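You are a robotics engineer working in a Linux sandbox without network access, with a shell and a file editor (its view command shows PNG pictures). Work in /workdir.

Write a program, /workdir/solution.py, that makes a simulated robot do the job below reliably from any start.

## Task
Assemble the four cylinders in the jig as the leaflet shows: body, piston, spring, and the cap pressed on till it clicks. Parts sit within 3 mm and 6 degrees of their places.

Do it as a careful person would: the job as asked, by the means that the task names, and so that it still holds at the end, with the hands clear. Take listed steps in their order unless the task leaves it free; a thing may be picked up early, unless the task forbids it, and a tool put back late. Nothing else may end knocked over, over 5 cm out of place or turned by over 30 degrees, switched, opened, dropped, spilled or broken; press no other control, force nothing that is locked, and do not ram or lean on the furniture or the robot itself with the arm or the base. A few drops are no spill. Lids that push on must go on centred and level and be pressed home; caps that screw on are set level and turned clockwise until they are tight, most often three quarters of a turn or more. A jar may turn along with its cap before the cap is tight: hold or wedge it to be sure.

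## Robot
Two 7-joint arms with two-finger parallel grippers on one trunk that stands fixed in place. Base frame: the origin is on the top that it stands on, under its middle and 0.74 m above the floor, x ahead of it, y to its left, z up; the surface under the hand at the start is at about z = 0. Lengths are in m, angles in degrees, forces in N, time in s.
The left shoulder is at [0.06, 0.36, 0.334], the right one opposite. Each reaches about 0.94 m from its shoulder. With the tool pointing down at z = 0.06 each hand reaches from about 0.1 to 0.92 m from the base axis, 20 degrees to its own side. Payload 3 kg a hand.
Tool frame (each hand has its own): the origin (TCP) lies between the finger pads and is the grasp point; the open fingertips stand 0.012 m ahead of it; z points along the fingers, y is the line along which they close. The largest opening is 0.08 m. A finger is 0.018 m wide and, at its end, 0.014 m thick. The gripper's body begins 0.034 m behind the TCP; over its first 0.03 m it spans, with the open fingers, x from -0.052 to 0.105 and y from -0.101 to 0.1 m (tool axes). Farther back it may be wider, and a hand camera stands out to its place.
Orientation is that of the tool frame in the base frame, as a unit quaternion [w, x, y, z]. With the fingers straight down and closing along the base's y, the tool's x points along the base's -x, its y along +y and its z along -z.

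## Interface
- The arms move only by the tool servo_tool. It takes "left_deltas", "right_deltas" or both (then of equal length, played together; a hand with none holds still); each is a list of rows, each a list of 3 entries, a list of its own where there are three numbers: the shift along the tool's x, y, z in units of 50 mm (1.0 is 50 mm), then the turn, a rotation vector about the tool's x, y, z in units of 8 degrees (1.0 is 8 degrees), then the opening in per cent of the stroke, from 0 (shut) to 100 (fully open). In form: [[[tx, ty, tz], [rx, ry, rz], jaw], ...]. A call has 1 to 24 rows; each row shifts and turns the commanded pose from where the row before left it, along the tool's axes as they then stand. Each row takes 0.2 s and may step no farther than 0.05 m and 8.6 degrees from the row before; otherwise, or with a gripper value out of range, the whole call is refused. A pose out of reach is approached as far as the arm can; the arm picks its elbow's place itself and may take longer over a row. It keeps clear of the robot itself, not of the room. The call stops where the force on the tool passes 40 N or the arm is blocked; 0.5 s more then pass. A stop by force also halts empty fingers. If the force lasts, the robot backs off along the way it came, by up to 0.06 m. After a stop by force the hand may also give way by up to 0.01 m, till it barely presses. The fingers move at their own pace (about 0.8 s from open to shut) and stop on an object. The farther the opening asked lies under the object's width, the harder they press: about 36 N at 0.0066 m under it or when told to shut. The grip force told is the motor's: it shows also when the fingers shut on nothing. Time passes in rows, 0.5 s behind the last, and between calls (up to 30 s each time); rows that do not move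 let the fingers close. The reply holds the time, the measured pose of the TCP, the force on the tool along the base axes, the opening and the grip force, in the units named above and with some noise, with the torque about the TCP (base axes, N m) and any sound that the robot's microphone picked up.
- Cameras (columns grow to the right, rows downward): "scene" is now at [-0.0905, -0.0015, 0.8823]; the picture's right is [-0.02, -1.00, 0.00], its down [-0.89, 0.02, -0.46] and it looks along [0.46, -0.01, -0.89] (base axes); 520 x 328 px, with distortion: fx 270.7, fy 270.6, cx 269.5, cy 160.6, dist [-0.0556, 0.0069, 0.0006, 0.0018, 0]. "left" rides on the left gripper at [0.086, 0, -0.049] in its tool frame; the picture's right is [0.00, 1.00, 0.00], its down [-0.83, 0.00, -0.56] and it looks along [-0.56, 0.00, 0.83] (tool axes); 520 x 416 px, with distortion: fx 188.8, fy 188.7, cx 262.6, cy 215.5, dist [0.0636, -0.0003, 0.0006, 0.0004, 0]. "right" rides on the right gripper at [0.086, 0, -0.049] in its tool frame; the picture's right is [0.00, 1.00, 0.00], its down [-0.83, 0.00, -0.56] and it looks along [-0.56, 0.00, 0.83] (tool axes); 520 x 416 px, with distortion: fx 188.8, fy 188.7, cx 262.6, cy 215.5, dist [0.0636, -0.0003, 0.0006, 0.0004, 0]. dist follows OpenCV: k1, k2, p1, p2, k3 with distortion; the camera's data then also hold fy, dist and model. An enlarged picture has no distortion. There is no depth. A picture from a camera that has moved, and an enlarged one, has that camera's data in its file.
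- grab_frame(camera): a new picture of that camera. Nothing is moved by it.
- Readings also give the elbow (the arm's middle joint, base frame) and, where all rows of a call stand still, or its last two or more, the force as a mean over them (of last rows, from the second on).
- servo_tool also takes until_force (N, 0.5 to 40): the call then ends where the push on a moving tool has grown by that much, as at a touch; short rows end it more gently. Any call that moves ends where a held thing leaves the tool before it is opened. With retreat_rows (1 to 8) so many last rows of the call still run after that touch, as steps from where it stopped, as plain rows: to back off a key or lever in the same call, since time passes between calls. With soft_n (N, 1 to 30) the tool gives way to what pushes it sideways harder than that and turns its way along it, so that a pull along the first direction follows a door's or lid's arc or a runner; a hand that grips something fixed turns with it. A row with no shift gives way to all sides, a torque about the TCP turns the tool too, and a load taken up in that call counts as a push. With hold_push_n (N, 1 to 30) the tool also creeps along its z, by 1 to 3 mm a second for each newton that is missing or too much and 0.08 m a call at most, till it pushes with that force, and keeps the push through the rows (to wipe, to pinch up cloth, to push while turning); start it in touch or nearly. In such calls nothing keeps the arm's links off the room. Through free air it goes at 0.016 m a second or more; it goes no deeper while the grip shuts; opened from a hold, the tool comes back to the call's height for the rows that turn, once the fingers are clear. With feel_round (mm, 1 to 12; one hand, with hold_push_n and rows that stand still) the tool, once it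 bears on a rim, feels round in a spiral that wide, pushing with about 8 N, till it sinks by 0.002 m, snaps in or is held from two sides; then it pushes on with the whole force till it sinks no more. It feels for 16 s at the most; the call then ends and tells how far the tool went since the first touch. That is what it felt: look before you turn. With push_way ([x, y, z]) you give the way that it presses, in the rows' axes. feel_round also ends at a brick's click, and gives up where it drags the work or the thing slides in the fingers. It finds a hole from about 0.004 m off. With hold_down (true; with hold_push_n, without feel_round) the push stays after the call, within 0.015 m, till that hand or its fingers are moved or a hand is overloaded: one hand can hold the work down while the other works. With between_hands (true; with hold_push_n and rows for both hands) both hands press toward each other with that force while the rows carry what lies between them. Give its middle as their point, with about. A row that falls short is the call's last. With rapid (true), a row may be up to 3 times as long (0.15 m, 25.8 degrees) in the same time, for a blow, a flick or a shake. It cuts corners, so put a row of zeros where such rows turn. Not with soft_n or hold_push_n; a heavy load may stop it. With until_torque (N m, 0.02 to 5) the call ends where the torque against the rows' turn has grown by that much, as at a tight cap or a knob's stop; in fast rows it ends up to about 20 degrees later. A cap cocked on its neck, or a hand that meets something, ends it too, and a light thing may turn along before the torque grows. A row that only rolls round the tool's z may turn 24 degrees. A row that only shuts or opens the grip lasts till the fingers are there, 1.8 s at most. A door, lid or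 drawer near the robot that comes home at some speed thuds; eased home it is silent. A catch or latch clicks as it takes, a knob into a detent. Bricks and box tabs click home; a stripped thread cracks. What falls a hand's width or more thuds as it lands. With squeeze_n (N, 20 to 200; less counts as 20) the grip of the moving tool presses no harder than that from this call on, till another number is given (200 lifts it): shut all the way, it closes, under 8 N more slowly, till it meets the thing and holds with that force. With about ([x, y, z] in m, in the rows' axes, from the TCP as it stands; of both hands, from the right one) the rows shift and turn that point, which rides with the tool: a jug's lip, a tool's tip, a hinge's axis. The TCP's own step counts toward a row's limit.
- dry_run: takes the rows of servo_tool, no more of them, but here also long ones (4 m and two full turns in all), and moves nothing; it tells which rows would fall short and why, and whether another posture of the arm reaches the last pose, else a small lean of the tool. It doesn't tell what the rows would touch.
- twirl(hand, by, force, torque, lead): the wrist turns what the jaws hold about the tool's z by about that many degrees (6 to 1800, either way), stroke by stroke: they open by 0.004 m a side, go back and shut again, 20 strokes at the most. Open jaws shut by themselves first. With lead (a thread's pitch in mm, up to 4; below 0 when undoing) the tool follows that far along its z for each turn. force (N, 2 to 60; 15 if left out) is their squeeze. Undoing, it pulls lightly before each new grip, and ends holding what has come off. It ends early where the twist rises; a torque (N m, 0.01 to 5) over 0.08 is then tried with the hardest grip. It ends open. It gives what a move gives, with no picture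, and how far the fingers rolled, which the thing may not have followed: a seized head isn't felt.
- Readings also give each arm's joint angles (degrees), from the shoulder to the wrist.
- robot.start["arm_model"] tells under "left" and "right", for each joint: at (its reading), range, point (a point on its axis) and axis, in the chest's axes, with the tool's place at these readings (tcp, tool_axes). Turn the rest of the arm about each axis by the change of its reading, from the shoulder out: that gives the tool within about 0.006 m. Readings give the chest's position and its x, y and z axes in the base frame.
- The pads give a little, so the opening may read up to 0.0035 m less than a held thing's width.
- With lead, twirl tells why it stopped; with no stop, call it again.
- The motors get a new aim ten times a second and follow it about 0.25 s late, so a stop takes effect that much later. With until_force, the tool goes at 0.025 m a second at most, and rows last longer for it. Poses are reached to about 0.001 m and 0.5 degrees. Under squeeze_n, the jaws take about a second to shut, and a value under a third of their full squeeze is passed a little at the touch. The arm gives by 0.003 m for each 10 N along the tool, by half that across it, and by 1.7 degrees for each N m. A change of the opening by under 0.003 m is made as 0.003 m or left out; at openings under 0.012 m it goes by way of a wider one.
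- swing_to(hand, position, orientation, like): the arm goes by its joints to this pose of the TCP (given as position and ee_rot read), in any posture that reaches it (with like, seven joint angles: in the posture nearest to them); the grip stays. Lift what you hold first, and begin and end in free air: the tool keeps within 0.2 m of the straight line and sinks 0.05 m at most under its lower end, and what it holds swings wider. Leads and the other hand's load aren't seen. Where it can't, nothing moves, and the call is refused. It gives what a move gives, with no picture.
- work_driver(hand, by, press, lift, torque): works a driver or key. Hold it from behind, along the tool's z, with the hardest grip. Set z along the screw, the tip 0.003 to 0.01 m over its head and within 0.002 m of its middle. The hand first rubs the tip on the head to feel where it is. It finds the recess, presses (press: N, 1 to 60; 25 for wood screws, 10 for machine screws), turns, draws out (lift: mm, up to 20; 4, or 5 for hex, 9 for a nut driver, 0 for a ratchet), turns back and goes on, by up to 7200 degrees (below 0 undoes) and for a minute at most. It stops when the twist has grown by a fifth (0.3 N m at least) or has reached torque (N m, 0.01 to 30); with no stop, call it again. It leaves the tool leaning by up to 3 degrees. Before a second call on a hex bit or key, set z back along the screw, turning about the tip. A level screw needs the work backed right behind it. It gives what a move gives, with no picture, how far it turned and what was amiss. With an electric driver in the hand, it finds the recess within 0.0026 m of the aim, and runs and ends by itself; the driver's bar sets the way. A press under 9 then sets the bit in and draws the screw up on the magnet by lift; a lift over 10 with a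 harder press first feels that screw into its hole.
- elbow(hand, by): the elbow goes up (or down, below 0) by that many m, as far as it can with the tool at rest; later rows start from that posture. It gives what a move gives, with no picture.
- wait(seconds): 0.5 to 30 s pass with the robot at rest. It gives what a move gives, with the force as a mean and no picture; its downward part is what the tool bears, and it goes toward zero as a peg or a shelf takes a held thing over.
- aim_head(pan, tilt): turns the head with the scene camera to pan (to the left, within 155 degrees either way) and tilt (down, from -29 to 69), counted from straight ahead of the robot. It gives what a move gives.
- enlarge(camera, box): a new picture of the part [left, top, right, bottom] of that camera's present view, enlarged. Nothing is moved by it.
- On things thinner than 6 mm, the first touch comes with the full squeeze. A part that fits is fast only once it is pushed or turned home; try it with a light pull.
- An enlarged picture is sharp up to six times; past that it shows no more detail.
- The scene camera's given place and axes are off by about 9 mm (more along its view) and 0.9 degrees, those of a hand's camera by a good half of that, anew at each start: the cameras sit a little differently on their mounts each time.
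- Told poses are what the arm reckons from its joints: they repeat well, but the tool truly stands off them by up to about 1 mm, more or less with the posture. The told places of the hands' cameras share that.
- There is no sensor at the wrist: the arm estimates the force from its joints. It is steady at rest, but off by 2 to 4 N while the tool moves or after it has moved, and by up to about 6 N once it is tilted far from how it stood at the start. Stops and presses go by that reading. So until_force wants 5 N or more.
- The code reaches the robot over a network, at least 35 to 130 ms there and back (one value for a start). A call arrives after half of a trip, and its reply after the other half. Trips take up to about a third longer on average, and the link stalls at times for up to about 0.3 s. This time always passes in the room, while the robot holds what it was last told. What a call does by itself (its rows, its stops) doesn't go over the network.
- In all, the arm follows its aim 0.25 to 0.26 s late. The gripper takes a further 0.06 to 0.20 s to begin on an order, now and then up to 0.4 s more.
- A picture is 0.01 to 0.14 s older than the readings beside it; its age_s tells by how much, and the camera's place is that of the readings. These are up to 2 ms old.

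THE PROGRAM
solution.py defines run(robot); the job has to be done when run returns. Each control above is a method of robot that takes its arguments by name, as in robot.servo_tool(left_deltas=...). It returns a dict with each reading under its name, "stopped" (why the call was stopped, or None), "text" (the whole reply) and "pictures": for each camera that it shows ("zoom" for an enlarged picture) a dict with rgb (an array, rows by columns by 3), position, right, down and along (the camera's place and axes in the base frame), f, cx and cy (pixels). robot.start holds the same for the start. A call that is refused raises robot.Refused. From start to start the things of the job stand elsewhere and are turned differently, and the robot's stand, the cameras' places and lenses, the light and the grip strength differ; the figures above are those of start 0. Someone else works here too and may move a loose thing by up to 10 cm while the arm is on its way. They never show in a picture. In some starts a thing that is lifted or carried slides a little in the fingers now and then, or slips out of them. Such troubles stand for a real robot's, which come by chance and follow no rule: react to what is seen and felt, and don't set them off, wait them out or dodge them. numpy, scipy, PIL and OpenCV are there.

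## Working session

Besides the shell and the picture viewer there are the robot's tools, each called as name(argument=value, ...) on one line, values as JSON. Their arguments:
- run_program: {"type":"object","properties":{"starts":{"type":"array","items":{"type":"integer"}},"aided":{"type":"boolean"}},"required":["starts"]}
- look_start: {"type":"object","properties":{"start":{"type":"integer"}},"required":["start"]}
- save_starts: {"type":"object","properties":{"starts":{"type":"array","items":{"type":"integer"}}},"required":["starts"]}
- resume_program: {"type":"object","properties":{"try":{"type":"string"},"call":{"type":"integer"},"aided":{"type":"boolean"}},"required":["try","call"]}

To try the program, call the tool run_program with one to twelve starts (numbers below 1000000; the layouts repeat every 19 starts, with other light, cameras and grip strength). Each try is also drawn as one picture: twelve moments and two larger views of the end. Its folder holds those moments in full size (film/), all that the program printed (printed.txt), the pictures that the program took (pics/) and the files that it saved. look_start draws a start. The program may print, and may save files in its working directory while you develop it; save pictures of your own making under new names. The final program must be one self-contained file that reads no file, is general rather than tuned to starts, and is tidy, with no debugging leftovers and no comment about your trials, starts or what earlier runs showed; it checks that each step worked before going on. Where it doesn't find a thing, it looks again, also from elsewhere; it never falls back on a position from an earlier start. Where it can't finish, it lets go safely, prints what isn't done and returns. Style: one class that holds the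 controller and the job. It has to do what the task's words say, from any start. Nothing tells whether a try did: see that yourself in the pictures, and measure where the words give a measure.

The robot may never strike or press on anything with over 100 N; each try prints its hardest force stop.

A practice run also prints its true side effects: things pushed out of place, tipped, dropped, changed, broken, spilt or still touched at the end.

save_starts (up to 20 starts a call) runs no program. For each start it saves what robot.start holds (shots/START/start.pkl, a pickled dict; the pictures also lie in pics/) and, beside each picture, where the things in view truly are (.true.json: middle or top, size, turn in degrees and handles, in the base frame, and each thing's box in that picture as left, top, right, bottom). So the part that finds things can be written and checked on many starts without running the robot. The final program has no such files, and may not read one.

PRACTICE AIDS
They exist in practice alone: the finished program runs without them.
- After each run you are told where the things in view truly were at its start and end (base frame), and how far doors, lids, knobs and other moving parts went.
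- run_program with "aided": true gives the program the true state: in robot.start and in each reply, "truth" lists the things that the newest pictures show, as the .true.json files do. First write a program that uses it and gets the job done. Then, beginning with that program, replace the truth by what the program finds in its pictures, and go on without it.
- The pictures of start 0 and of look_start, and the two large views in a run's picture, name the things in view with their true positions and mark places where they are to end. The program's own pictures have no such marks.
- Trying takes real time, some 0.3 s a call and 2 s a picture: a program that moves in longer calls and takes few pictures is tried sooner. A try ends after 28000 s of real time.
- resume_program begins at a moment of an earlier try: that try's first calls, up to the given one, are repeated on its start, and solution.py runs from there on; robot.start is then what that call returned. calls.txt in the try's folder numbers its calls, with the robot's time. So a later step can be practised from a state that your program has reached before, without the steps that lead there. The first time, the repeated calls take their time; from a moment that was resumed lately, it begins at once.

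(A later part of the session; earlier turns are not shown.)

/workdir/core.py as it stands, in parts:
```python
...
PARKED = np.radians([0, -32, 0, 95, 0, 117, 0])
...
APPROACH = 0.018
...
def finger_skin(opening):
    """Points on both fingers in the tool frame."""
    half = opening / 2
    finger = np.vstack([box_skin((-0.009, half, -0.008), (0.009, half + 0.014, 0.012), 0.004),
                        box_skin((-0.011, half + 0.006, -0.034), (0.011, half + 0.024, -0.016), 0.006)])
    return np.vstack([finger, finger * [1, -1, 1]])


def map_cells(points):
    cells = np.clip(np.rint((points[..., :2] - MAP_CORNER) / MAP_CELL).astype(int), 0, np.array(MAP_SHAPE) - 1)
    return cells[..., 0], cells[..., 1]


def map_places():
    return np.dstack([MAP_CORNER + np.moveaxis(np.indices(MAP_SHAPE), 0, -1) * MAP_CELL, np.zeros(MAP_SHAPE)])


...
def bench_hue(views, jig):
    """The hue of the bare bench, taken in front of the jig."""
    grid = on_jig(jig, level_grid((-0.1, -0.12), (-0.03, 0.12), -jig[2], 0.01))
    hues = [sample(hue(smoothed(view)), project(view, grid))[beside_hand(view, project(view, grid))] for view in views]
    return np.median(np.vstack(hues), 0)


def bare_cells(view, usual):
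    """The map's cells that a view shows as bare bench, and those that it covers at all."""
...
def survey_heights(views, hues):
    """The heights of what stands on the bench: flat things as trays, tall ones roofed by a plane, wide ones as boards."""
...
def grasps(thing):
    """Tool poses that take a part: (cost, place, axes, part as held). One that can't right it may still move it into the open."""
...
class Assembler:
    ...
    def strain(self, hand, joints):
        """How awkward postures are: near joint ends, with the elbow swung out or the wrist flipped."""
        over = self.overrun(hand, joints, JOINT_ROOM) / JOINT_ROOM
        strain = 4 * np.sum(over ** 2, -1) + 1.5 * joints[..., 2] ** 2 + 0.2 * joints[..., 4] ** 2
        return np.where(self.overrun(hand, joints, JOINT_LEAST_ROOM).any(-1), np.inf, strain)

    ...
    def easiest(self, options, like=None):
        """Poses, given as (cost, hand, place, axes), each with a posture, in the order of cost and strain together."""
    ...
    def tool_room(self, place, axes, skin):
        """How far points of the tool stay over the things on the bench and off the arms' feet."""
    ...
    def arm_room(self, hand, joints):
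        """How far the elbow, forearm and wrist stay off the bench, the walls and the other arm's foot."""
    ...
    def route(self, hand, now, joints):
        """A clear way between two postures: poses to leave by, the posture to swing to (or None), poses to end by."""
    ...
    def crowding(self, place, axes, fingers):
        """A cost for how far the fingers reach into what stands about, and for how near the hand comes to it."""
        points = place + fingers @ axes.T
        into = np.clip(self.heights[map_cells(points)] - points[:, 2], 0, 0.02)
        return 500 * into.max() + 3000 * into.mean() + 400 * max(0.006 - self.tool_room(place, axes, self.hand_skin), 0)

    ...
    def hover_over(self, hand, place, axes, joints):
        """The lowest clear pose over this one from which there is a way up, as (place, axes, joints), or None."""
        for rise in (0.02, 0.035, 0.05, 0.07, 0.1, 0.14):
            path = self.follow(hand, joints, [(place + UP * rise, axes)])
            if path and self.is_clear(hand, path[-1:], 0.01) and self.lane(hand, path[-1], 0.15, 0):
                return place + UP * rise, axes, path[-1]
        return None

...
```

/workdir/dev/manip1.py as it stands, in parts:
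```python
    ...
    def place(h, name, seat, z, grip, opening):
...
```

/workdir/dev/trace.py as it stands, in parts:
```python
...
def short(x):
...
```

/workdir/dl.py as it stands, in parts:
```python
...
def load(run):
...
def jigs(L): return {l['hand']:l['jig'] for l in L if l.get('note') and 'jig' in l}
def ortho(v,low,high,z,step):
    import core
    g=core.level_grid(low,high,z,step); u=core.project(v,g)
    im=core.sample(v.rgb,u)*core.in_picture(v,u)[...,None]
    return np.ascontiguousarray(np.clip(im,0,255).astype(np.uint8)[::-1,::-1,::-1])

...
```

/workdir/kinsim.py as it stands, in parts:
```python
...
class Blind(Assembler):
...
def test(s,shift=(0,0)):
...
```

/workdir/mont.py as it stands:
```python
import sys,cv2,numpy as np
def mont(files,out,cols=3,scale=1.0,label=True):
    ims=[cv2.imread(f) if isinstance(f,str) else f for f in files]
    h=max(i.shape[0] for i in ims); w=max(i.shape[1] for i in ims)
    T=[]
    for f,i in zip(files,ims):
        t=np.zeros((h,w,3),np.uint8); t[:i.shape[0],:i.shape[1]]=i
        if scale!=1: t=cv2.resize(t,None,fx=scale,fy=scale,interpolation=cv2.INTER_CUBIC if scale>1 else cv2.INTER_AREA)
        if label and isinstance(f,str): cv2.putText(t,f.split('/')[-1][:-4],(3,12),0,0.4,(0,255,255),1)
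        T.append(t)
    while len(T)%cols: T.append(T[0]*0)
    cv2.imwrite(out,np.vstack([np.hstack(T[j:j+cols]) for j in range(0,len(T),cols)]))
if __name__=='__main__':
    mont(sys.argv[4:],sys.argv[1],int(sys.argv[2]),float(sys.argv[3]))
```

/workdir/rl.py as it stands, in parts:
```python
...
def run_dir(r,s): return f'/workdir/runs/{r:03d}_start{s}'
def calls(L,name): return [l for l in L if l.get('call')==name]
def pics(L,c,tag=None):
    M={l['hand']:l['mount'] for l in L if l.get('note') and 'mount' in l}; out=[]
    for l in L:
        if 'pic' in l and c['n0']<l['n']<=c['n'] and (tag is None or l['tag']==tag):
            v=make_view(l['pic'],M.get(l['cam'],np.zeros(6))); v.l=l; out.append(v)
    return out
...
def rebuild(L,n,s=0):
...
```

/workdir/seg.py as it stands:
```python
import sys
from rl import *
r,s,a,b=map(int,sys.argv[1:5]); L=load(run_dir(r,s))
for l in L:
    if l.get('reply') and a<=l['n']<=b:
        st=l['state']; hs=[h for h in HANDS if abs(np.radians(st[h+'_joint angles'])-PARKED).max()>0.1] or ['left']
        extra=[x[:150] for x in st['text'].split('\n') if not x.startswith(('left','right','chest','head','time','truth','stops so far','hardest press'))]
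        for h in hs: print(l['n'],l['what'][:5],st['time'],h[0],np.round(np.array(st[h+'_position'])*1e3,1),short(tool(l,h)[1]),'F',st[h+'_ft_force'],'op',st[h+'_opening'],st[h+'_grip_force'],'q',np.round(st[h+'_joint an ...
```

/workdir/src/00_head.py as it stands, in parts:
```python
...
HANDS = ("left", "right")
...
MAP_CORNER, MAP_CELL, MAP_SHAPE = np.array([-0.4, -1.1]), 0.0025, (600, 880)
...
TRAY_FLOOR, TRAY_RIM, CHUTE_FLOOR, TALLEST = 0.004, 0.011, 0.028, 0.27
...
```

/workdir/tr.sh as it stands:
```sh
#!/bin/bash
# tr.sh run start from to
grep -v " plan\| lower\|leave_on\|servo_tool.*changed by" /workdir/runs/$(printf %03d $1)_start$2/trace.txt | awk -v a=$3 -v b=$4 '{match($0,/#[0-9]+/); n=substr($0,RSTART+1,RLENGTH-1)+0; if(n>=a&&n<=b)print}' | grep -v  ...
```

```bash
cd /workdir && cat > t59.py <<'E'
from kinsim import *
import core, collections
og=Blind.plan_grasp
def pg(self,thing,seat,hands):
    o=og(self,thing,seat,hands)
    if o is None:
        opts=[(c+self.crowding(p,R,finger_skin(0.053)),h,p,R) for (c,p,R,held),h in itertools.product(grasps(thing),hands)]
        for k,(h,p,R,q) in enumerate(itertools.islice(self.easiest(opts),400)):
            if k%12: continue
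            hov=self.hover_over(h,p-APPROACH*R[:,2],R,q)
            print(k,h,short(p),short(R),short(q),'crowd %.1f'%self.crowding(p,R,finger_skin(0.053)),'strain %.1f'%self.strain(h,q),'arm %.3f'%self.arm_room(h,q),'tool %.3f'%self.tool_room(p,R,self.hand_skin),bool(hov),hov and bool(self.route(h,PARKED,hov[2])))
        raise SystemExit
    return o
Blind.plan_grasp=pg
test(9,(-0.02,0))
E
python3 t59.py | cut -c1-200
```

```text
0 left [194.6, -303.5, 22.9] R(yaw -150 tilt -20) q[71, 47, 6, 98, 29, 33, -99] crowd 6.2 strain 0.1 arm -0.006 tool -0.006 False None
12 left [194.1, -302.9, 22.9] R(yaw -135 tilt -20) q[73, 46, 5, 101, 32, 26, -87] crowd 8.2 strain 0.1 arm -0.004 tool -0.011 False None
24 left [192.0, -305.0, 22.9] R(yaw -150 tilt -20) q[111, 59, -43, 93, 74, 56, -118] crowd 8.6 strain 1.2 arm -1.649 tool -0.012 False None
36 left [194.9, -305.8, 22.9] R(yaw 165 tilt -20) q[111, 71, -55, 78, 72, 79, -152] crowd 8.1 strain 1.7 arm -1.711 tool -0.011 False None
48 right [195.0, -305.0, 22.9] R(yaw 180 tilt -20) q[25, 29, -19, 156, -146, -20, -29] crowd 8.2 strain 1.6 arm 0.043 tool -0.011 False None
60 right [192.0, -305.0, 22.9] R(yaw -135 tilt -20) q[59, 31, -36, 156, -147, -20, -54] crowd 9.1 strain 2.0 arm 0.043 tool -0.017 False None
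72 right [192.0, -305.0, 26.9] R(yaw 165 tilt -20) q[11, 27, -12, 158, -146, -18, -20] crowd 9.2 strain 1.5 arm 0.047 tool -0.017 False None
84 left [194.9, -305.8, 23.4] R(yaw -15 tilt 42) q[67, 65, 4, 63, 30, 81, 42] crowd 11.7 strain 0.1 arm 0.022 tool -0.023 False None
96 left [194.6, -303.5, 21.9] R(yaw -150 tilt -10) q[76, 47, 2, 97, 15, 34, -85] crowd 13.9 strain 0.0 arm -0.492 tool -0.026 False None
108 left [192.0, -305.0, 27.4] R(yaw -15 tilt 42) q[67, 64, 4, 64, 30, 80, 42] crowd 13.2 strain 0.1 arm 0.019 tool -0.027 False None
120 left [192.0, -305.0, 25.9] R(yaw -120 tilt -10) q[77, 46, 2, 101, 12, 27, -53] crowd 15.1 strain 0.0 arm -0.851 tool -0.032 False None
132 left [192.0, -305.0, 21.9] R(yaw -165 tilt -10) q[75, 48, 2, 94, 14, 38, -99] crowd 16.4 strain 0.0 arm -0.047 tool -0.032 False None
144 left [192.0, -305.0, 23.4] R(yaw 60 tilt 42) q[19, 79, 54, 103, -75, 11, -194] crowd 13.3 strain 2.3 arm 0.019 tool -0.027 False None
156 left [194.9, -305.8, 21.9] R(yaw 165 tilt -10) q[120, 74, -61, 84, 75, 73, -152] crowd 14.3 strain 2.0 arm -1.723 tool -0.026 False None
168 left [192.0, -305.0, 25.9] R(yaw -150 tilt -10) q[119, 65, -52, 92, 72, 58, -111] crowd 15.0 strain 1.5 arm -1.677 tool -0.032 False None
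180 left [192.0, -305.0, 21.9] R(yaw -150 tilt -10) q[118, 65, -51, 92, 72, 58, -111] crowd 16.3 strain 1.5 arm -1.677 tool -0.032 False None
192 right [192.0, -305.0, 23.4] R(yaw -15 tilt 42) q[26, 13, -12, 171, 33, 41, -6] crowd 14.5 strain 2.9 arm 0.024 tool -0.027 False None
204 left [192.0, -305.0, 21.9] R(yaw -135 tilt -10) q[24, 80, 66, 93, -77, 57, -23] crowd 16.2 strain 2.4 arm -0.016 tool -0.035 False None
216 right [192.0, -305.0, 25.9] R(yaw -150 tilt -10) q[35, 20, -23, 163, -147, -9, -51] crowd 15.0 strain 2.4 arm 0.050 tool -0.032 False None
228 left [192.0, -305.0, 27.4] R(yaw 0 tilt 42) q[66, 58, 4, 77, 38, 68, 47] crowd 17.1 strain 0.1 arm 0.027 tool -0.037 False None
240 left [192.0, -305.0, 21.9] R(yaw -165 tilt -10) q[24, 86, 72, 89, -77, 66, -56] crowd 16.4 strain 2.8 arm -0.014 tool -0.032 False None
252 left [192.0, -305.0, 27.4] R(yaw 45 tilt 42) q[64, 47, 12, 101, 68, 31, 56] crowd 17.1 strain 0.4 arm 0.021 tool -0.037 False None
264 left [192.0, -305.0, 23.4] R(yaw 30 tilt 42) q[84, 51, -15, 94, 74, 54, 49] crowd 18.2 strain 0.4 arm -1.536 tool -0.036 False None
276 right [195.0, -305.0, 23.4] R(yaw 0 tilt 42) q[27, 13, -10, 169, 21, 40, -4] crowd 16.2 strain 2.5 arm 0.024 tool -0.031 False None
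288 right [194.6, -303.5, 23.4] R(yaw 30 tilt 42) q[132, 79, -64, 162, 76, 95, -56] crowd 15.8 strain 2.9 arm -1.718 tool -0.030 False None
300 left [192.0, -305.0, 27.4] R(yaw -30 tilt 42) q[89, 83, -48, 41, 71, 108, 26] crowd 17.5 strain 1.4 arm -0.691 tool -0.038 False None
312 right [190.5, -307.6, 21.9] R(yaw -120 tilt -10) q[46, 21, -28, 165, -147, -6, -75] crowd 17.3 strain 2.8 arm 0.046 tool -0.037 False None
324 right [189.1, -304.2, 23.4] R(yaw -15 tilt 42) q[113, 78, -66, 165, 85, 106, -37] crowd 16.1 strain 3.6 arm -1.738 tool -0.031 False None
336 right [192.0, -305.0, 27.4] R(yaw 15 tilt 42) q[127, 83, -66, 162, 79, 104, -51] crowd 17.0 strain 3.0 arm -1.748 tool -0.036 False None
348 left [191.2, -307.9, 23.4] R(yaw 75 tilt 42) q[59, 56, 8, 100, -70, -23, -149] crowd 19.7 strain 0.7 arm 0.007 tool -0.043 False None
360 left [189.0, -305.0, 21.9] R(yaw 180 tilt -10) q[120, 71, -58, 87, 74, 68, -139] crowd 19.8 strain 1.8 arm -1.706 tool -0.040 False None
372 right [192.0, -305.0, 27.4] R(yaw 75 tilt 42) q[-7, 16, 40, 171, -53, 47, 13] crowd 17.3 strain 3.7 arm 0.032 tool -0.037 False None
384 left [192.0, -305.0, 20.5] R(yaw 180 tilt 0) q[78, 48, 1, 94, -1, 37, -101] crowd 24.1 strain 0.0 arm -1.477 tool -0.050 False None
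396 right [192.0, -305.0, 27.4] R(yaw -30 tilt 42) q[106, 74, -68, 167, 87, 106, -30] crowd 17.5 strain 4.2 arm -1.695 tool -0.038 False None
```

run_program(starts=[0,3,4,6,7,10], aided=true)

```text
start 0: the program ran to its end; ended at 855 s after 530 calls; force stops 0; side effects: none; picture: runs/023_start0/film.png
truly, at the start (base frame, m): black cylinder body middle [0.368, 0.18, 0.041], turned -90.0 degrees; small silver piston middle [0.397, -0.223, 0.024], turned -91.0 degrees; return spring middle [0.39, 0.07, 0.007], turned 67.0 degrees; red cylinder body middle [0.431, 0.343, 0.017], turned -89.0 degrees; large black piston middle [0.277, -0.22, 0.024], turned -91.0 degrees; return spring middle [0.521, -0.101, 0.007], turned -16.0 degrees; silver cylinder body middle [0.287, 0.341, 0.017], turned -89.0 degrees; large black piston middle [0.457, -0.225, 0.024], turned -91.0 degrees; return spring middle [0.389, 0.241, 0.007], turned -171.0 degrees; black cylinder body middle [0.359, 0.342, 0.017], turned -89.0 degrees; small silver piston middle [0.337, -0.222, 0.024], turned -91.0 degrees; return spring middle [0.512, 0.03, 0.007], turned 144.0 degrees; blue end cap middle [0.219, -0.415, 0.01], turned -87.0 degrees; blue end cap middle [0.287, -0.412, 0.01], turned -87.0 degrees; blue end cap middle [0.355, -0.408, 0.01], turned -87.0 degrees; blue end cap middle [0.423, -0.405, 0.01], turned -87.0 degrees
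truly, at the end (base frame, m): black cylinder body middle [0.297, 0.082, 0.027], turned -76.0 degrees; small silver piston middle [0.298, -0.122, 0.037], turned -120.0 degrees; return spring middle [0.297, -0.122, 0.029], turned -68.0 degrees; red cylinder body middle [0.298, 0.013, 0.027], turned -105.0 degrees; return spring middle [0.298, -0.053, 0.029], turned -155.0 degrees; silver cylinder body middle [0.298, -0.054, 0.027], turned -75.0 degrees; large black piston middle [0.298, -0.055, 0.037], turned -136.0 degrees; black cylinder body middle [0.298, -0.122, 0.027], turned 105.0 degrees; return spring middle [0.298, 0.014, 0.029], turned 7.0 degrees; blue end cap middle [0.299, -0.054, 0.043], turned -117.0 degrees; blue end cap middle [0.298, 0.013, 0.043], turned -163.0 degrees; blue end cap middle [0.297, 0.083, 0.043], turned 168.0 degrees; blue end cap middle [0.298, -0.122, 0.043], turned -97.0 degrees
stacks [4, 4, 4, 4] pressed [0, 1, 2, 3] calls 530 pics 135 time 855.0 bumps 0 search_near@263 put_down@367

start 3: the program ran to its end; ended at 853 s after 525 calls; force stops 0; side effects: none; picture: runs/023_start3/film.png
truly, at the start (base frame, m): black cylinder body middle [0.368, 0.18, 0.041], turned -90.0 degrees; small silver piston middle [0.318, -0.262, 0.024], turned -98.0 degrees; return spring middle [0.49, 0.386, 0.007], turned -73.0 degrees; red cylinder body middle [0.406, 0.308, 0.017], turned -96.0 degrees; large black piston middle [0.2, -0.244, 0.024], turned -98.0 degrees; silver cylinder body middle [0.263, 0.322, 0.017], turned -96.0 degrees; large black piston middle [0.378, -0.271, 0.024], turned -98.0 degrees; return spring middle [0.464, -0.088, 0.007], turned -82.0 degrees; black cylinder body middle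 [0.334, 0.315, 0.017], turned -96.0 degrees; small silver piston middle [0.259, -0.253, 0.024], turned -98.0 degrees; blue end cap middle [0.272, -0.403, 0.01], turned -93.0 degrees; blue end cap middle [0.34, -0.407, 0.01], turned -93.0 degrees; blue end cap middle [0.408, -0.411, 0.01], turned -93.0 degrees; blue end cap middle [0.476, -0.415, 0.01], turned -93.0 degrees; pressure gauge middle [0.473, 0.437, 0.027], turned -90.0 degrees; leaflet middle [0.642, -0.08, 0.133], turned -90.0 degrees
truly, at the end (base frame, m): black cylinder body middle [0.298, 0.082, 0.027], turned -105.0 degrees; small silver piston middle [0.297, -0.122, 0.037], turned -80.0 degrees; return spring middle [0.297, -0.122, 0.029], turned -148.0 degrees; red cylinder body middle [0.298, 0.013, 0.027], turned -158.0 degrees; large black piston middle [0.298, 0.013, 0.037], turned -146.0 degrees; return spring middle [0.298, 0.014, 0.029], turned -12.0 degrees; silver cylinder body middle [0.298, -0.054, 0.027], turned 9.0 degrees; large black piston middle [0.298, -0.054, 0.037], turned -65.0 degrees; return spring middle [0.298, -0.053, 0.029], turned -112.0 degrees; black cylinder body middle [0.298, -0.122, 0.027], turned 69.0 degrees; small silver piston middle [0.298, 0.082, 0.037], turned 37.0 degrees; return spring middle [0.298, 0.082, 0.029], turned -5.0 degrees; blue end cap middle [0.298, 0.082, 0.042], turned -169.0 degrees; blue end cap middle [0.298, 0.013, 0.043], turned -93.0 degrees; blue end cap middle [0.298, -0.054, 0.043], turned -93.0 degrees; blue end cap middle [0.298, -0.122, 0.042], turned -17.0 degrees
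stacks [4, 4, 4, 4] pressed [0, 1, 2, 3] calls 525 pics 134 time 853.0 bumps 0 search_near@314

start 4: the program ran to its end; ended at 789 s after 490 calls; force stops 0; side effects: none; picture: runs/023_start4/film.png
truly, at the start (base frame, m): black cylinder body middle [0.368, 0.23, 0.041], turned -90.0 degrees; small silver piston middle [0.346, -0.186, 0.024], turned -85.0 degrees; red cylinder body middle [0.361, 0.339, 0.017], turned -108.0 degrees; large black piston middle [0.227, -0.196, 0.024], turned -85.0 degrees; return spring middle [0.506, 0.133, 0.007], turned 158.0 degrees; silver cylinder body middle [0.223, 0.382, 0.017], turned -108.0 degrees; large black piston middle [0.406, -0.181, 0.024], turned -85.0 degrees; black cylinder body middle [0.292, 0.36, 0.017], turned -108.0 degrees; small silver piston middle [0.287, -0.191, 0.024], turned -85.0 degrees; blue end cap middle [0.286, -0.318, 0.01], turned -101.0 degrees; blue end cap middle [0.352, -0.331, 0.01], turned -101.0 degrees; blue end cap middle [0.419, -0.344, 0.01], turned -101.0 degrees; blue end cap middle [0.486, -0.357, 0.01], turned -101.0 degrees; leaflet middle [0.647, -0.027, 0.133], turned -91.0 degrees; pressure gauge middle [0.473, 0.487, 0.027], turned -90.0 degrees; green air coupling middle [0.473, 0.543, 0.027], turned -90.0 degrees
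truly, at the end (base frame, m): black cylinder body middle [0.298, 0.132, 0.027], turned -74.0 degrees; return spring middle [0.296, 0.063, 0.029], turned 7.0 degrees; red cylinder body middle [0.298, 0.064, 0.027], turned -106.0 degrees; return spring middle [0.297, -0.004, 0.029], turned 157.0 degrees; silver cylinder body middle [0.298, -0.004, 0.027], turned -78.0 degrees; return spring middle [0.3, 0.131, 0.029], turned 160.0 degrees; black cylinder body middle [0.298, -0.072, 0.027], turned -153.0 degrees; small silver piston middle [0.297, -0.072, 0.037], turned -85.0 degrees; blue end cap middle [0.299, 0.133, 0.043], turned -87.0 degrees; blue end cap middle [0.298, 0.063, 0.043], turned -101.0 degrees; blue end cap middle [0.298, -0.004, 0.042], turned -161.0 degrees; blue end cap middle [0.298, -0.072, 0.042], turned -102.0 degrees
stacks [4, 4, 4, 4] pressed [0, 1, 2, 3] calls 490 pics 131 time 788.8 bumps 0

start 6: the program ran to its end; ended at 926 s after 596 calls; force stops 2, the hardest at 40 N; side effects: none; picture: runs/023_start6/film.png
truly, at the start (base frame, m): black cylinder body middle [0.375, 0.281, 0.041], turned -85.0 degrees; small silver piston middle [0.339, -0.136, 0.024], turned -80.0 degrees; red cylinder body middle [0.444, 0.42, 0.017], turned -68.0 degrees; large black piston middle [0.221, -0.157, 0.024], turned -80.0 degrees; return spring middle [0.515, 0.184, 0.007], turned -172.0 degrees; silver cylinder body middle [0.31, 0.366, 0.017], turned -68.0 degrees; large black piston middle [0.398, -0.126, 0.024], turned -80.0 degrees; return spring middle [0.467, -0.059, 0.007], turned -96.0 degrees; black cylinder body middle [0.377, 0.393, 0.017], turned -68.0 degrees; small silver piston middle [0.28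, -0.147, 0.024], turned -80.0 degrees; blue end cap middle [0.232, -0.309, 0.01], turned -81.0 degrees; blue end cap middle [0.299, -0.298, 0.01], turned -81.0 degrees; blue end cap middle [0.366, -0.287, 0.01], turned -81.0 degrees; blue end cap middle [0.434, -0.276, 0.01], turned -81.0 degrees; leaflet middle [0.646, 0.026, 0.133], turned -92.0 degrees; pressure gauge middle [0.473, 0.537, 0.027], turned -90.0 degrees
truly, at the end (base frame, m): black cylinder body middle [0.299, 0.182, 0.027], turned -86.0 degrees; return spring middle [0.299, -0.023, 0.029], turned -171.0 degrees; red cylinder body middle [0.299, 0.114, 0.027], turned -141.0 degrees; return spring middle [0.515, 0.184, 0.007], turned -172.0 degrees; silver cylinder body middle [0.299, 0.046, 0.027], turned -143.0 degrees; large black piston middle [0.298, 0.114, 0.037], turned -35.0 degrees; return spring middle [0.298, 0.047, 0.029], turned -96.0 degrees; black cylinder body middle [0.299, -0.022, 0.027], turned 23.0 degrees; small silver piston middle [0.299, -0.022, 0.037], turned -55.0 degrees; blue end cap middle [0.232, -0.309, 0.01], turned -81.0 degrees; blue end cap middle [0.299, 0.046, 0.043], turned -6.0 degrees; blue end cap middle [0.299, 0.182, 0.042], turned -21.0 degrees; blue end cap middle [0.299, -0.022, 0.043], turned -80.0 degrees
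Not done: cylinder 2 from the left lacks spring, cap.
stacks [4, 2, 4, 4] pressed [0, 2, 3] calls 596 pics 160 time 926.1 bumps 0 search_near@314 search_near@336 search_near@352 search_near@370 search_near@387 search_near@409 search_near@424 search_near@443

start 7: the program ran to its end; ended at 781 s after 501 calls; force stops 0; side effects: none; picture: runs/023_start7/film.png
truly, at the start (base frame, m): black cylinder body middle [0.368, 0.18, 0.041], turned -90.0 degrees; small silver piston middle [0.33, -0.215, 0.024], turned -84.0 degrees; red cylinder body middle [0.458, 0.327, 0.017], turned -90.0 degrees; large black piston middle [0.211, -0.227, 0.024], turned -84.0 degrees; return spring middle [0.536, 0.281, 0.007], turned -65.0 degrees; silver cylinder body middle [0.314, 0.327, 0.017], turned -90.0 degrees; large black piston middle [0.39, -0.21, 0.024], turned -84.0 degrees; black cylinder body middle [0.386, 0.327, 0.017], turned -90.0 degrees; small silver piston middle [0.271, -0.221, 0.024], turned -84.0 degrees; blue end cap middle [0.288, -0.359, 0.01], turned -91.0 degrees; blue end cap middle [0.356, -0.36, 0.01], turned -91.0 degrees; blue end cap middle [0.424, -0.362, 0.01], turned -91.0 degrees; blue end cap middle [0.492, -0.363, 0.01], turned -91.0 degrees; leaflet middle [0.634, -0.082, 0.133], turned -89.0 degrees; spring holder middle [0.413, -0.02, 0.009], turned -90.0 degrees; pressure gauge middle [0.473, 0.437, 0.027], turned -90.0 degrees
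truly, at the end (base frame, m): black cylinder body middle [0.298, 0.082, 0.027], turned -90.0 degrees; small silver piston middle [0.298, 0.082, 0.037], turned -54.0 degrees; return spring middle [0.299, 0.012, 0.029], turned -160.0 degrees; red cylinder body middle [0.298, 0.014, 0.027], turned -31.0 degrees; return spring middle [0.298, -0.122, 0.029], turned -33.0 degrees; silver cylinder body middle [0.298, -0.054, 0.027], turned -46.0 degrees; large black piston middle [0.298, 0.014, 0.037], turned -56.0 degrees; return spring middle [0.298, 0.082, 0.029], turned -95.0 degrees; black cylinder body middle [0.298, -0.122, 0.027], turned 105.0 degrees; small silver piston middle [0.298, -0.122, 0.037], turned -70.0 degrees; blue end cap middle [0.298, 0.082, 0.043], turned 179.0 degrees; blue end cap middle [0.298, 0.014, 0.043], turned -92.0 degrees; blue end cap middle [0.298, -0.053, 0.043], turned -161.0 degrees; blue end cap middle [0.298, -0.122, 0.043], turned -91.0 degrees
stacks [4, 4, 4, 4] pressed [0, 1, 2, 3] calls 501 pics 131 time 781.1 bumps 0

start 10: the program ran to its end; ended at 842 s after 522 calls; force stops 0; side effects: none; picture: runs/023_start10/film.png
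truly, at the start (base frame, m): black cylinder body middle [0.368, 0.28, 0.041], turned -90.0 degrees; small silver piston middle [0.402, -0.134, 0.024], turned -85.0 degrees; red cylinder body middle [0.404, 0.429, 0.017], turned -84.0 degrees; large black piston middle [0.283, -0.145, 0.024], turned -85.0 degrees; return spring middle [0.417, -0.073, 0.007], turned 0.0 degrees; silver cylinder body middle [0.261, 0.414, 0.017], turned -84.0 degrees; large black piston middle [0.462, -0.129, 0.024], turned -85.0 degrees; return spring middle [0.485, -0.067, 0.007], turned -156.0 degrees; black cylinder body middle [0.332, 0.421, 0.017], turned -84.0 degrees; small silver piston middle [0.343, -0.139, 0.024], turned -85.0 degrees; blue end cap middle [0.22, -0.279, 0.01], turned -110.0 degrees; blue end cap middle [0.284, -0.302, 0.01], turned -110.0 degrees; blue end cap middle [0.348, -0.326, 0.01], turned -110.0 degrees; blue end cap middle [0.412, -0.349, 0.01], turned -110.0 degrees; leaflet middle [0.642, 0.02, 0.133], turned -90.0 degrees; long grey tray middle [0.332, 0.421, 0.005], turned -84.0 degrees
truly, at the end (base frame, m): black cylinder body middle [0.298, 0.183, 0.027], turned -91.0 degrees; small silver piston middle [0.298, -0.022, 0.037], turned -100.0 degrees; red cylinder body middle [0.297, 0.115, 0.027], turned -144.0 degrees; return spring middle [0.3, 0.047, 0.029], turned 29.0 degrees; silver cylinder body middle [0.298, 0.046, 0.027], turned -24.0 degrees; return spring middle [0.297, -0.022, 0.029], turned 97.0 degrees; black cylinder body middle [0.298, -0.022, 0.027], turned 80.0 degrees; blue end cap middle [0.298, 0.182, 0.043], turned -126.0 degrees; blue end cap middle [0.297, 0.115, 0.042], turned -111.0 degrees; blue end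 cap middle [0.299, 0.046, 0.043], turned -154.0 degrees; blue end cap middle [0.298, -0.022, 0.043], turned -50.0 degrees
stacks [4, 4, 4, 4] pressed [0, 1, 2, 3] calls 522 pics 130 time 842.2 bumps 0 withdraw@306 put_down@353
```

```bash
cd /workdir; ./tr.sh 23 6 304 455 260 | grep -v "add_part"; grep -h "leant\|hardest press\|thud" runs/023_*/trace.txt | cut -c1-260 | head -5
```

```text
    #305-309 t=470 measure[right, [<spring [515.8, 183.9, 0.0] UP>], 0.0180, -150.0000] -> [<spring [513.9, 184.0, 0.0] UP>] | off truth [-1.1, -0.0, 0.0] tilt 0
    #309-314 t=478 grip[<spring [513.9, 184.0, 0.0] UP>, right, [513.9, 184.0, 20.4], R(yaw -150 tilt 30)] -> None held None holds False
  #314-323 t=489 search_near[right, spring, [515.8, 183.9, 0.0]] -> None <spring [311.0, -173.2, 4.0] UP> <spring [464.8, -58.5, 0.0] UP> <spring [513.0, 184.9, 0.0] UP>
    #327-331 t=502 measure[left, [<spring [513.0, 184.9, 0.0] UP>], 0.0180, -150.0000] -> [<spring [515.1, 183.5, 0.0] UP>] | off truth [0.1, -0.5, 0.0] tilt 0
    #331-336 t=512 grip[<spring [515.1, 183.5, 0.0] UP>, left, [515.1, 183.5, 20.4], R(yaw -150 tilt 30)] -> None held None holds False
  #336-344 t=524 search_near[left, spring, [513.0, 184.9, 0.0]] -> None <spring [311.0, -173.2, 4.0] UP> <spring [464.8, -58.5, 0.0] UP> <spring [515.8, 184.0, 0.0] UP>
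    #345-347 t=530 measure[left, [<spring [515.8, 184.0, 0.0] UP>], 0.0180, 30.0000] -> [<spring [515.5, 184.0, 0.0] UP>] | off truth [0.5, -0.0, 0.0] tilt 0
  #350 servo_tool t=535.6 left p=[0.5103, 0.181, 0.0372] F=[1.0, 0.4, 2.3] op=0.0271/0.0 q=[ 64.  32. -37. 144. -10.   1.  74.] stop=stopped in row 3 (left hand): the force on the tool passed its limit a []
    #347-352 t=538 grip[<spring [515.5, 184.0, 0.0] UP>, left, [515.5, 184.0, 19.9], R(yaw 30 tilt -20)] -> None held None holds False
  #352-361 t=547 search_near[left, spring, [515.8, 184.0, 0.0]] -> None <spring [311.0, -173.2, 4.0] UP> <spring [464.8, -58.5, 0.0] UP> <spring [515.3, 184.1, 0.0] UP>
    #363-366 t=560 measure[right, [<spring [515.3, 184.1, 0.0] UP>], 0.0180, 30.0000] -> [<spring [513.7, 184.6, 0.0] UP>] | off truth [-1.3, 0.6, 0.0] tilt 0
    #366-370 t=567 grip[<spring [513.7, 184.6, 0.0] UP>, right, [513.7, 184.6, 19.9], R(yaw 30 tilt -20)] -> None held None holds False
  #370-377 t=572 search_near[right, spring, [515.3, 184.1, 0.0]] -> None <spring [311.0, -173.2, 4.0] UP> <spring [464.8, -58.5, 0.0] UP> <spring [513.2, 184.9, 0.0] UP>
    #378-382 t=583 measure[right, [<spring [513.2, 184.9, 0.0] UP>], 0.0180, -150.0000] -> [<spring [513.4, 184.3, 0.0] UP>] | off truth [-1.6, 0.3, 0.0] tilt 0
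    #382-387 t=593 grip[<spring [513.4, 184.3, 0.0] UP>, right, [513.4, 184.3, 20.4], R(yaw -150 tilt 30)] -> None held None holds False
  #387-396 t=604 search_near[right, spring, [513.2, 184.9, 0.0]] -> None <spring [311.0, -173.2, 4.0] UP> <spring [464.8, -58.5, 0.0] UP> <spring [512.9, 184.6, 0.0] UP>
    #400-404 t=618 measure[left, [<spring [512.9, 184.6, 0.0] UP>], 0.0180, -150.0000] -> [<spring [515.3, 183.3, 0.0] UP>] | off truth [0.3, -0.7, 0.0] tilt 0
    #404-409 t=628 grip[<spring [515.3, 183.3, 0.0] UP>, left, [515.3, 183.3, 20.4], R(yaw -150 tilt 30)] -> None held None holds False
  #409-417 t=639 search_near[left, spring, [512.9, 184.6, 0.0]] -> None <spring [311.0, -173.2, 4.0] UP> <spring [464.8, -58.5, 0.0] UP> <spring [515.7, 184.0, 0.0] UP>
    #418-420 t=644 measure[left, [<spring [515.7, 184.0, 0.0] UP>], 0.0180, 30.0000] -> [<spring [514.9, 184.1, 0.0] UP>] | off truth [-0.1, 0.1, 0.0] tilt 0
  #422 servo_tool t=648.7 left p=[0.51, 0.1808, 0.0386] F=[1.3, -0.3, 0.8] op=0.0274/0.0 q=[ 63.  31. -36. 144. -12.   0.  74.] stop=stopped in row 5 (left hand): the force on the tool passed its limit a []
    #420-424 t=651 grip[<spring [514.9, 184.1, 0.0] UP>, left, [514.9, 184.1, 19.9], R(yaw 30 tilt -20)] -> None held None holds False
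  #424-433 t=660 search_near[left, spring, [515.7, 184.0, 0.0]] -> None <spring [311.0, -173.2, 4.0] UP> <spring [464.8, -58.5, 0.0] UP> <spring [515.2, 183.9, 0.0] UP>
    #435-438 t=673 measure[right, [<spring [515.2, 183.9, 0.0] UP>], 0.0180, 30.0000] -> [<spring [513.6, 184.6, 0.0] UP>] | off truth [-1.4, 0.6, 0.0] tilt 0
    #438-443 t=681 grip[<spring [513.6, 184.6, 0.0] UP>, right, [513.6, 184.6, 19.9], R(yaw 30 tilt -20)] -> None held None holds False
  #443-450 t=686 search_near[right, spring, [515.2, 183.9, 0.0]] -> None <spring [311.0, -173.2, 4.0] UP> <spring [464.8, -58.5, 0.0] UP> <spring [512.8, 184.5, 0.0] UP>
    #451-453 t=691 measure[right, [<spring [464.8, -58.5, 0.0] UP>], 0.0180, -15.0000] -> [<spring [466.5, -59.5, 0.0] UP>] | off truth [-0.5, -0.5, 0.0] tilt 0
    #453-458 t=701 grip[<spring [466.5, -59.5, 0.0] UP>, right, [466.5, -59.5, 13.5], R(yaw -30 tilt 0)] -> None held <spring [0.2, -0.0, 14.0] ax[-0.0, 0.01, -1.0]> holds True
```

```bash
cd /workdir && sed -i 's/if abs(np.radians(st\[h+._joint angles.\])-PARKED).max()>0.1\] or/if not abs(np.radians(st[h+"_joint angles"])-PARKED).max()<0.5] or/' seg.py; python3 seg.py 23 6 309 314 | cut -c1-200; python3 seg.py 23 6 347 352 | cut -c1-200;  python3 seg.py 23 6 366 370 | cut -c1-200; cat > t57.py <<'E'
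from rl import *
from mont import mont
L=load(run_dir(23,6)); ims=[]
for n0 in (305,345):
    c=[c for c in calls(L,'measure') if c['n0']==n0][0]; ims.append(bgr(pics(L,c)[0]))
w=[x for x in pics(L,dict(n0=314,n=323),'scan')]
ims+=[bgr(x) for x in w[:3]]
a=rebuild(L,305,6); i,j=map_cells(np.array([0.515,0.184,0])); H=a.bench[i-52:i+52,j-65:j+65][::-1,::-1]
im=cv2.applyColorMap(np.uint8(np.clip(H/0.15,0,1)*255),cv2.COLORMAP_TURBO); im=cv2.resize(im,None,fx=4,fy=4,interpolation=cv2.INTER_NEAREST); cv2.circle(im,(260,208),11,(255,255,255),1); ims.append(im)
mont(ims,'v/a.png',3)
E
python3 t57.py
```

```text
310 servo 472.2 r [506.9 179.   57.4] R(yaw -151 tilt 30) F [-0.6, -1.4, -0.9] op 0.0281 0.0 q [  66   45  -18  108  -19    1 -134]
311 servo 473.8 r [505.7 179.5  34.7] R(yaw -149 tilt 30) F [0.4, -2.2, -1.3] op 0.0281 0.1 q [  66   49  -18  107  -20   -2 -134]
312 servo 475.5 r [507.5 181.2  32.5] R(yaw -149 tilt 30) F [0.5, -0.9, -1.1] op 0.0281 0.0 q [  66   49  -18  106  -20   -2 -134] stopped in row 6 (right hand): the force on the tool changed by as mu
313 servo 476.3 r [507.6 180.9  33.3] R(yaw -150 tilt 30) F [0.6, -1.1, -2.1] op 0.0281 0.0 q [  66   49  -19  106  -20   -2 -133]
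314 servo 477.9 r [496.5 174.9  68.8] R(yaw -150 tilt 30) F [-0.5, 0.9, -2.2] op 0.0281 0.0 q [  67   43  -19  111  -21    0 -133]
348 servo 533.1 l [510.5 181.3  56.7] R(yaw 30 tilt -20) F [1.4, -0.6, 1.5] op 0.0271 0.0 q [ 65  28 -39 146 -12   2  73]
349 servo 534.5 l [509.8 181.   37.2] R(yaw 30 tilt -20) F [0.2, 0.2, 2.0] op 0.0271 0.1 q [ 64  31 -37 144 -11   1  73]
350 servo 535.6 l [510.3 181.   37.2] R(yaw 30 tilt -20) F [1.0, 0.4, 2.3] op 0.0271 0.0 q [ 64  32 -37 144 -10   1  74] stopped in row 3 (left hand): the force on the tool passed its limit at 40 N (t
351 servo 536.4 l [510.1 180.5  38.1] R(yaw 30 tilt -20) F [0.5, -0.6, 2.2] op 0.0271 0.0 q [ 64  31 -37 144 -11   1  74]
352 servo 538.0 l [502.1 176.5  75.6] R(yaw 30 tilt -20) F [1.5, -0.3, 2.2] op 0.0271 0.0 q [ 71  24 -44 147 -12   5  73]
367 servo 562.6 r [508.4 181.6  57.3] R(yaw 30 tilt -20) F [-0.1, -1.5, -1.0] op 0.0267 0.1 q [ 46  44   4 102 -31  17  46]
368 servo 564.8 r [508.  181.2  37.3] R(yaw 30 tilt -20) F [0.0, -2.6, 0.8] op 0.0267 0.0 q [ 46  47   3 101 -31  15  47] stopped in row 5 (right hand): the force on the tool changed by as much as was
369 servo 565.5 r [508.2 181.2  38.3] R(yaw 30 tilt -20) F [0.4, -2.0, 0.2] op 0.0267 0.1 q [ 46  46   3 101 -31  15  47]
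370 servo 567.1 r [501.  177.4  75.1] R(yaw 30 tilt -20) F [-0.5, -0.9, -0.5] op 0.0267 0.1 q [ 46  41   4 105 -31  18  47]
```

View /workdir/v/a.png

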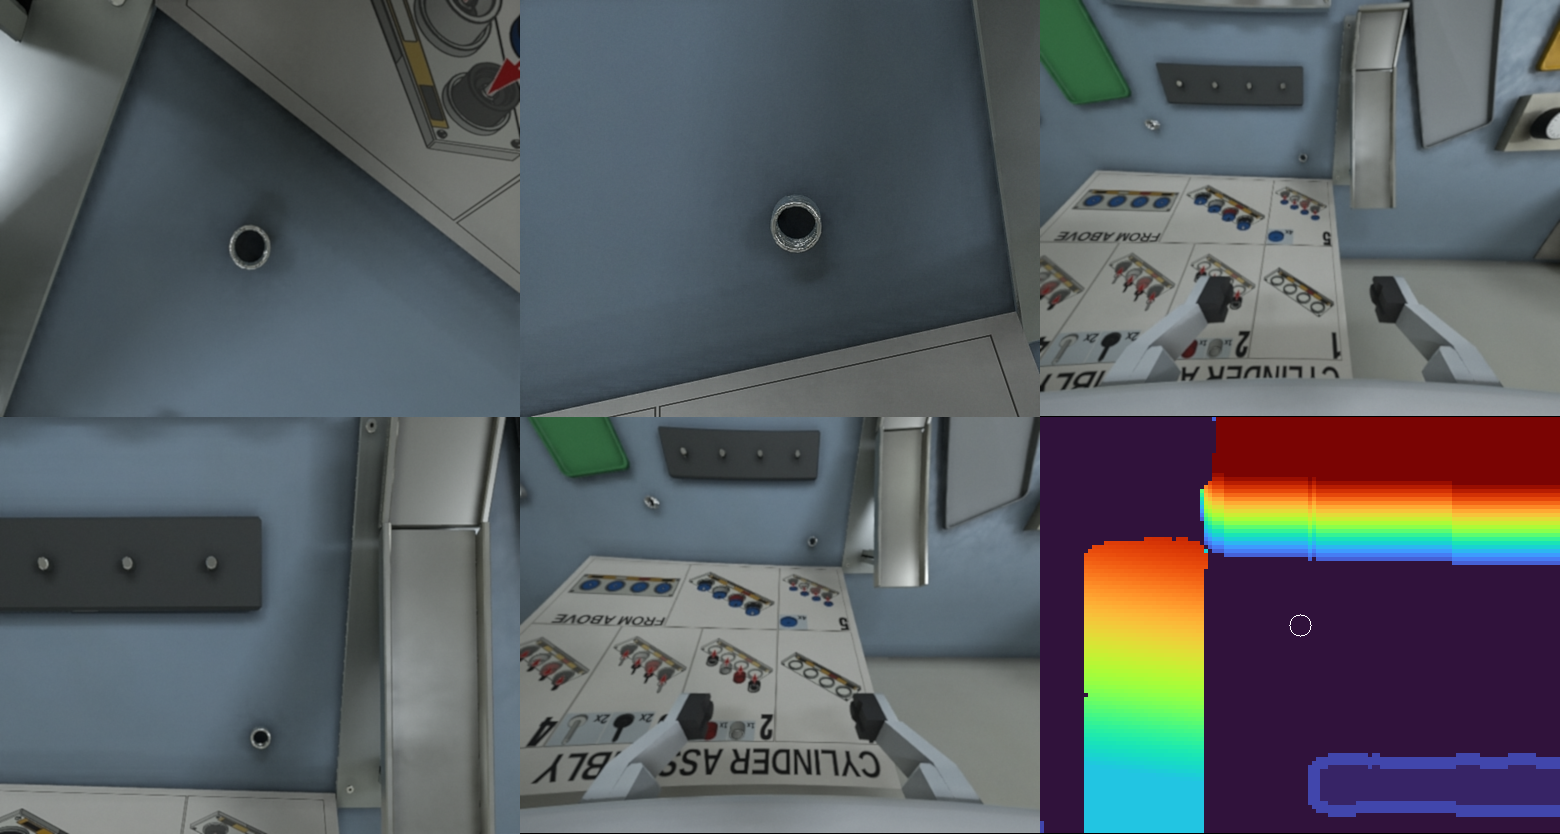

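```bash
cd /workdir && cat > t60.py <<'E'
from rl import *
from mont import mont
def carved(heights, views, cells, need=2):
    tall = heights > 0.02
    places, tops = map_places()[tall], np.full(tall.sum(), 0.02)
    for level in np.arange(0.02, TALLEST, 0.005):
        through = sum(bare[map_cells(view.place + (places - view.place) * view.place[2] / max(view.place[2] - level, 0.01))].astype(int)
                      for view, (bare, _) in zip(views, cells))
        tops[(through < need) & (level < heights[tall])] = level + 0.005
    heights = heights.copy(); heights[tall] = np.minimum(heights[tall], tops)
    return heights
ims=[]
for d in sys.argv[1:]:
    L=load('runs/'+d); c=calls(L,'survey')[0]; J=jigs(L)
    V=[v for v in pics(L,c,'scan') if v.l['box'] is None]
    hues=[]
    for h in HANDS:
        W=[v for v in V if v.l['cam']==h]; hues+=[bench_hue(W,J[h])]*len(W)
    H=survey_heights(V,hues); cells=[bare_cells(v,u) for v,u in zip(V,hues)]; t=time.time(); C=carved(H,V,cells); print(time.time()-t)
    i,j=map_cells(J['left'][:3]+[0.2,0.1,0])
    for M in (H,C):
        im=cv2.applyColorMap(np.uint8(np.clip(M[i-80:i+90,j-120:j+140][::-1,::-1]/0.2,0,1)*255),cv2.COLORMAP_TURBO); ims.append(cv2.resize(im,None,fx=2,fy=2,interpolation=cv2.INTER_NEAREST))
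    v=min(V,key=lambda v:np.linalg.norm(v.place[:2]-J['left'][:2]-[0.23,0.19])); lo=MAP_CORNER+MAP_CELL*np.array([i-80,j-120])
    ims.append(ortho(v,lo,lo+MAP_CELL*np.array([170,260])-1e-6,0.0,MAP_CELL/2))
mont(ims,'v/a.png',3)
E
python3 t60.py 023_start6 023_start4 022_start15
```

```text
14.602963924407959
15.434855699539185
14.6699538230896
```

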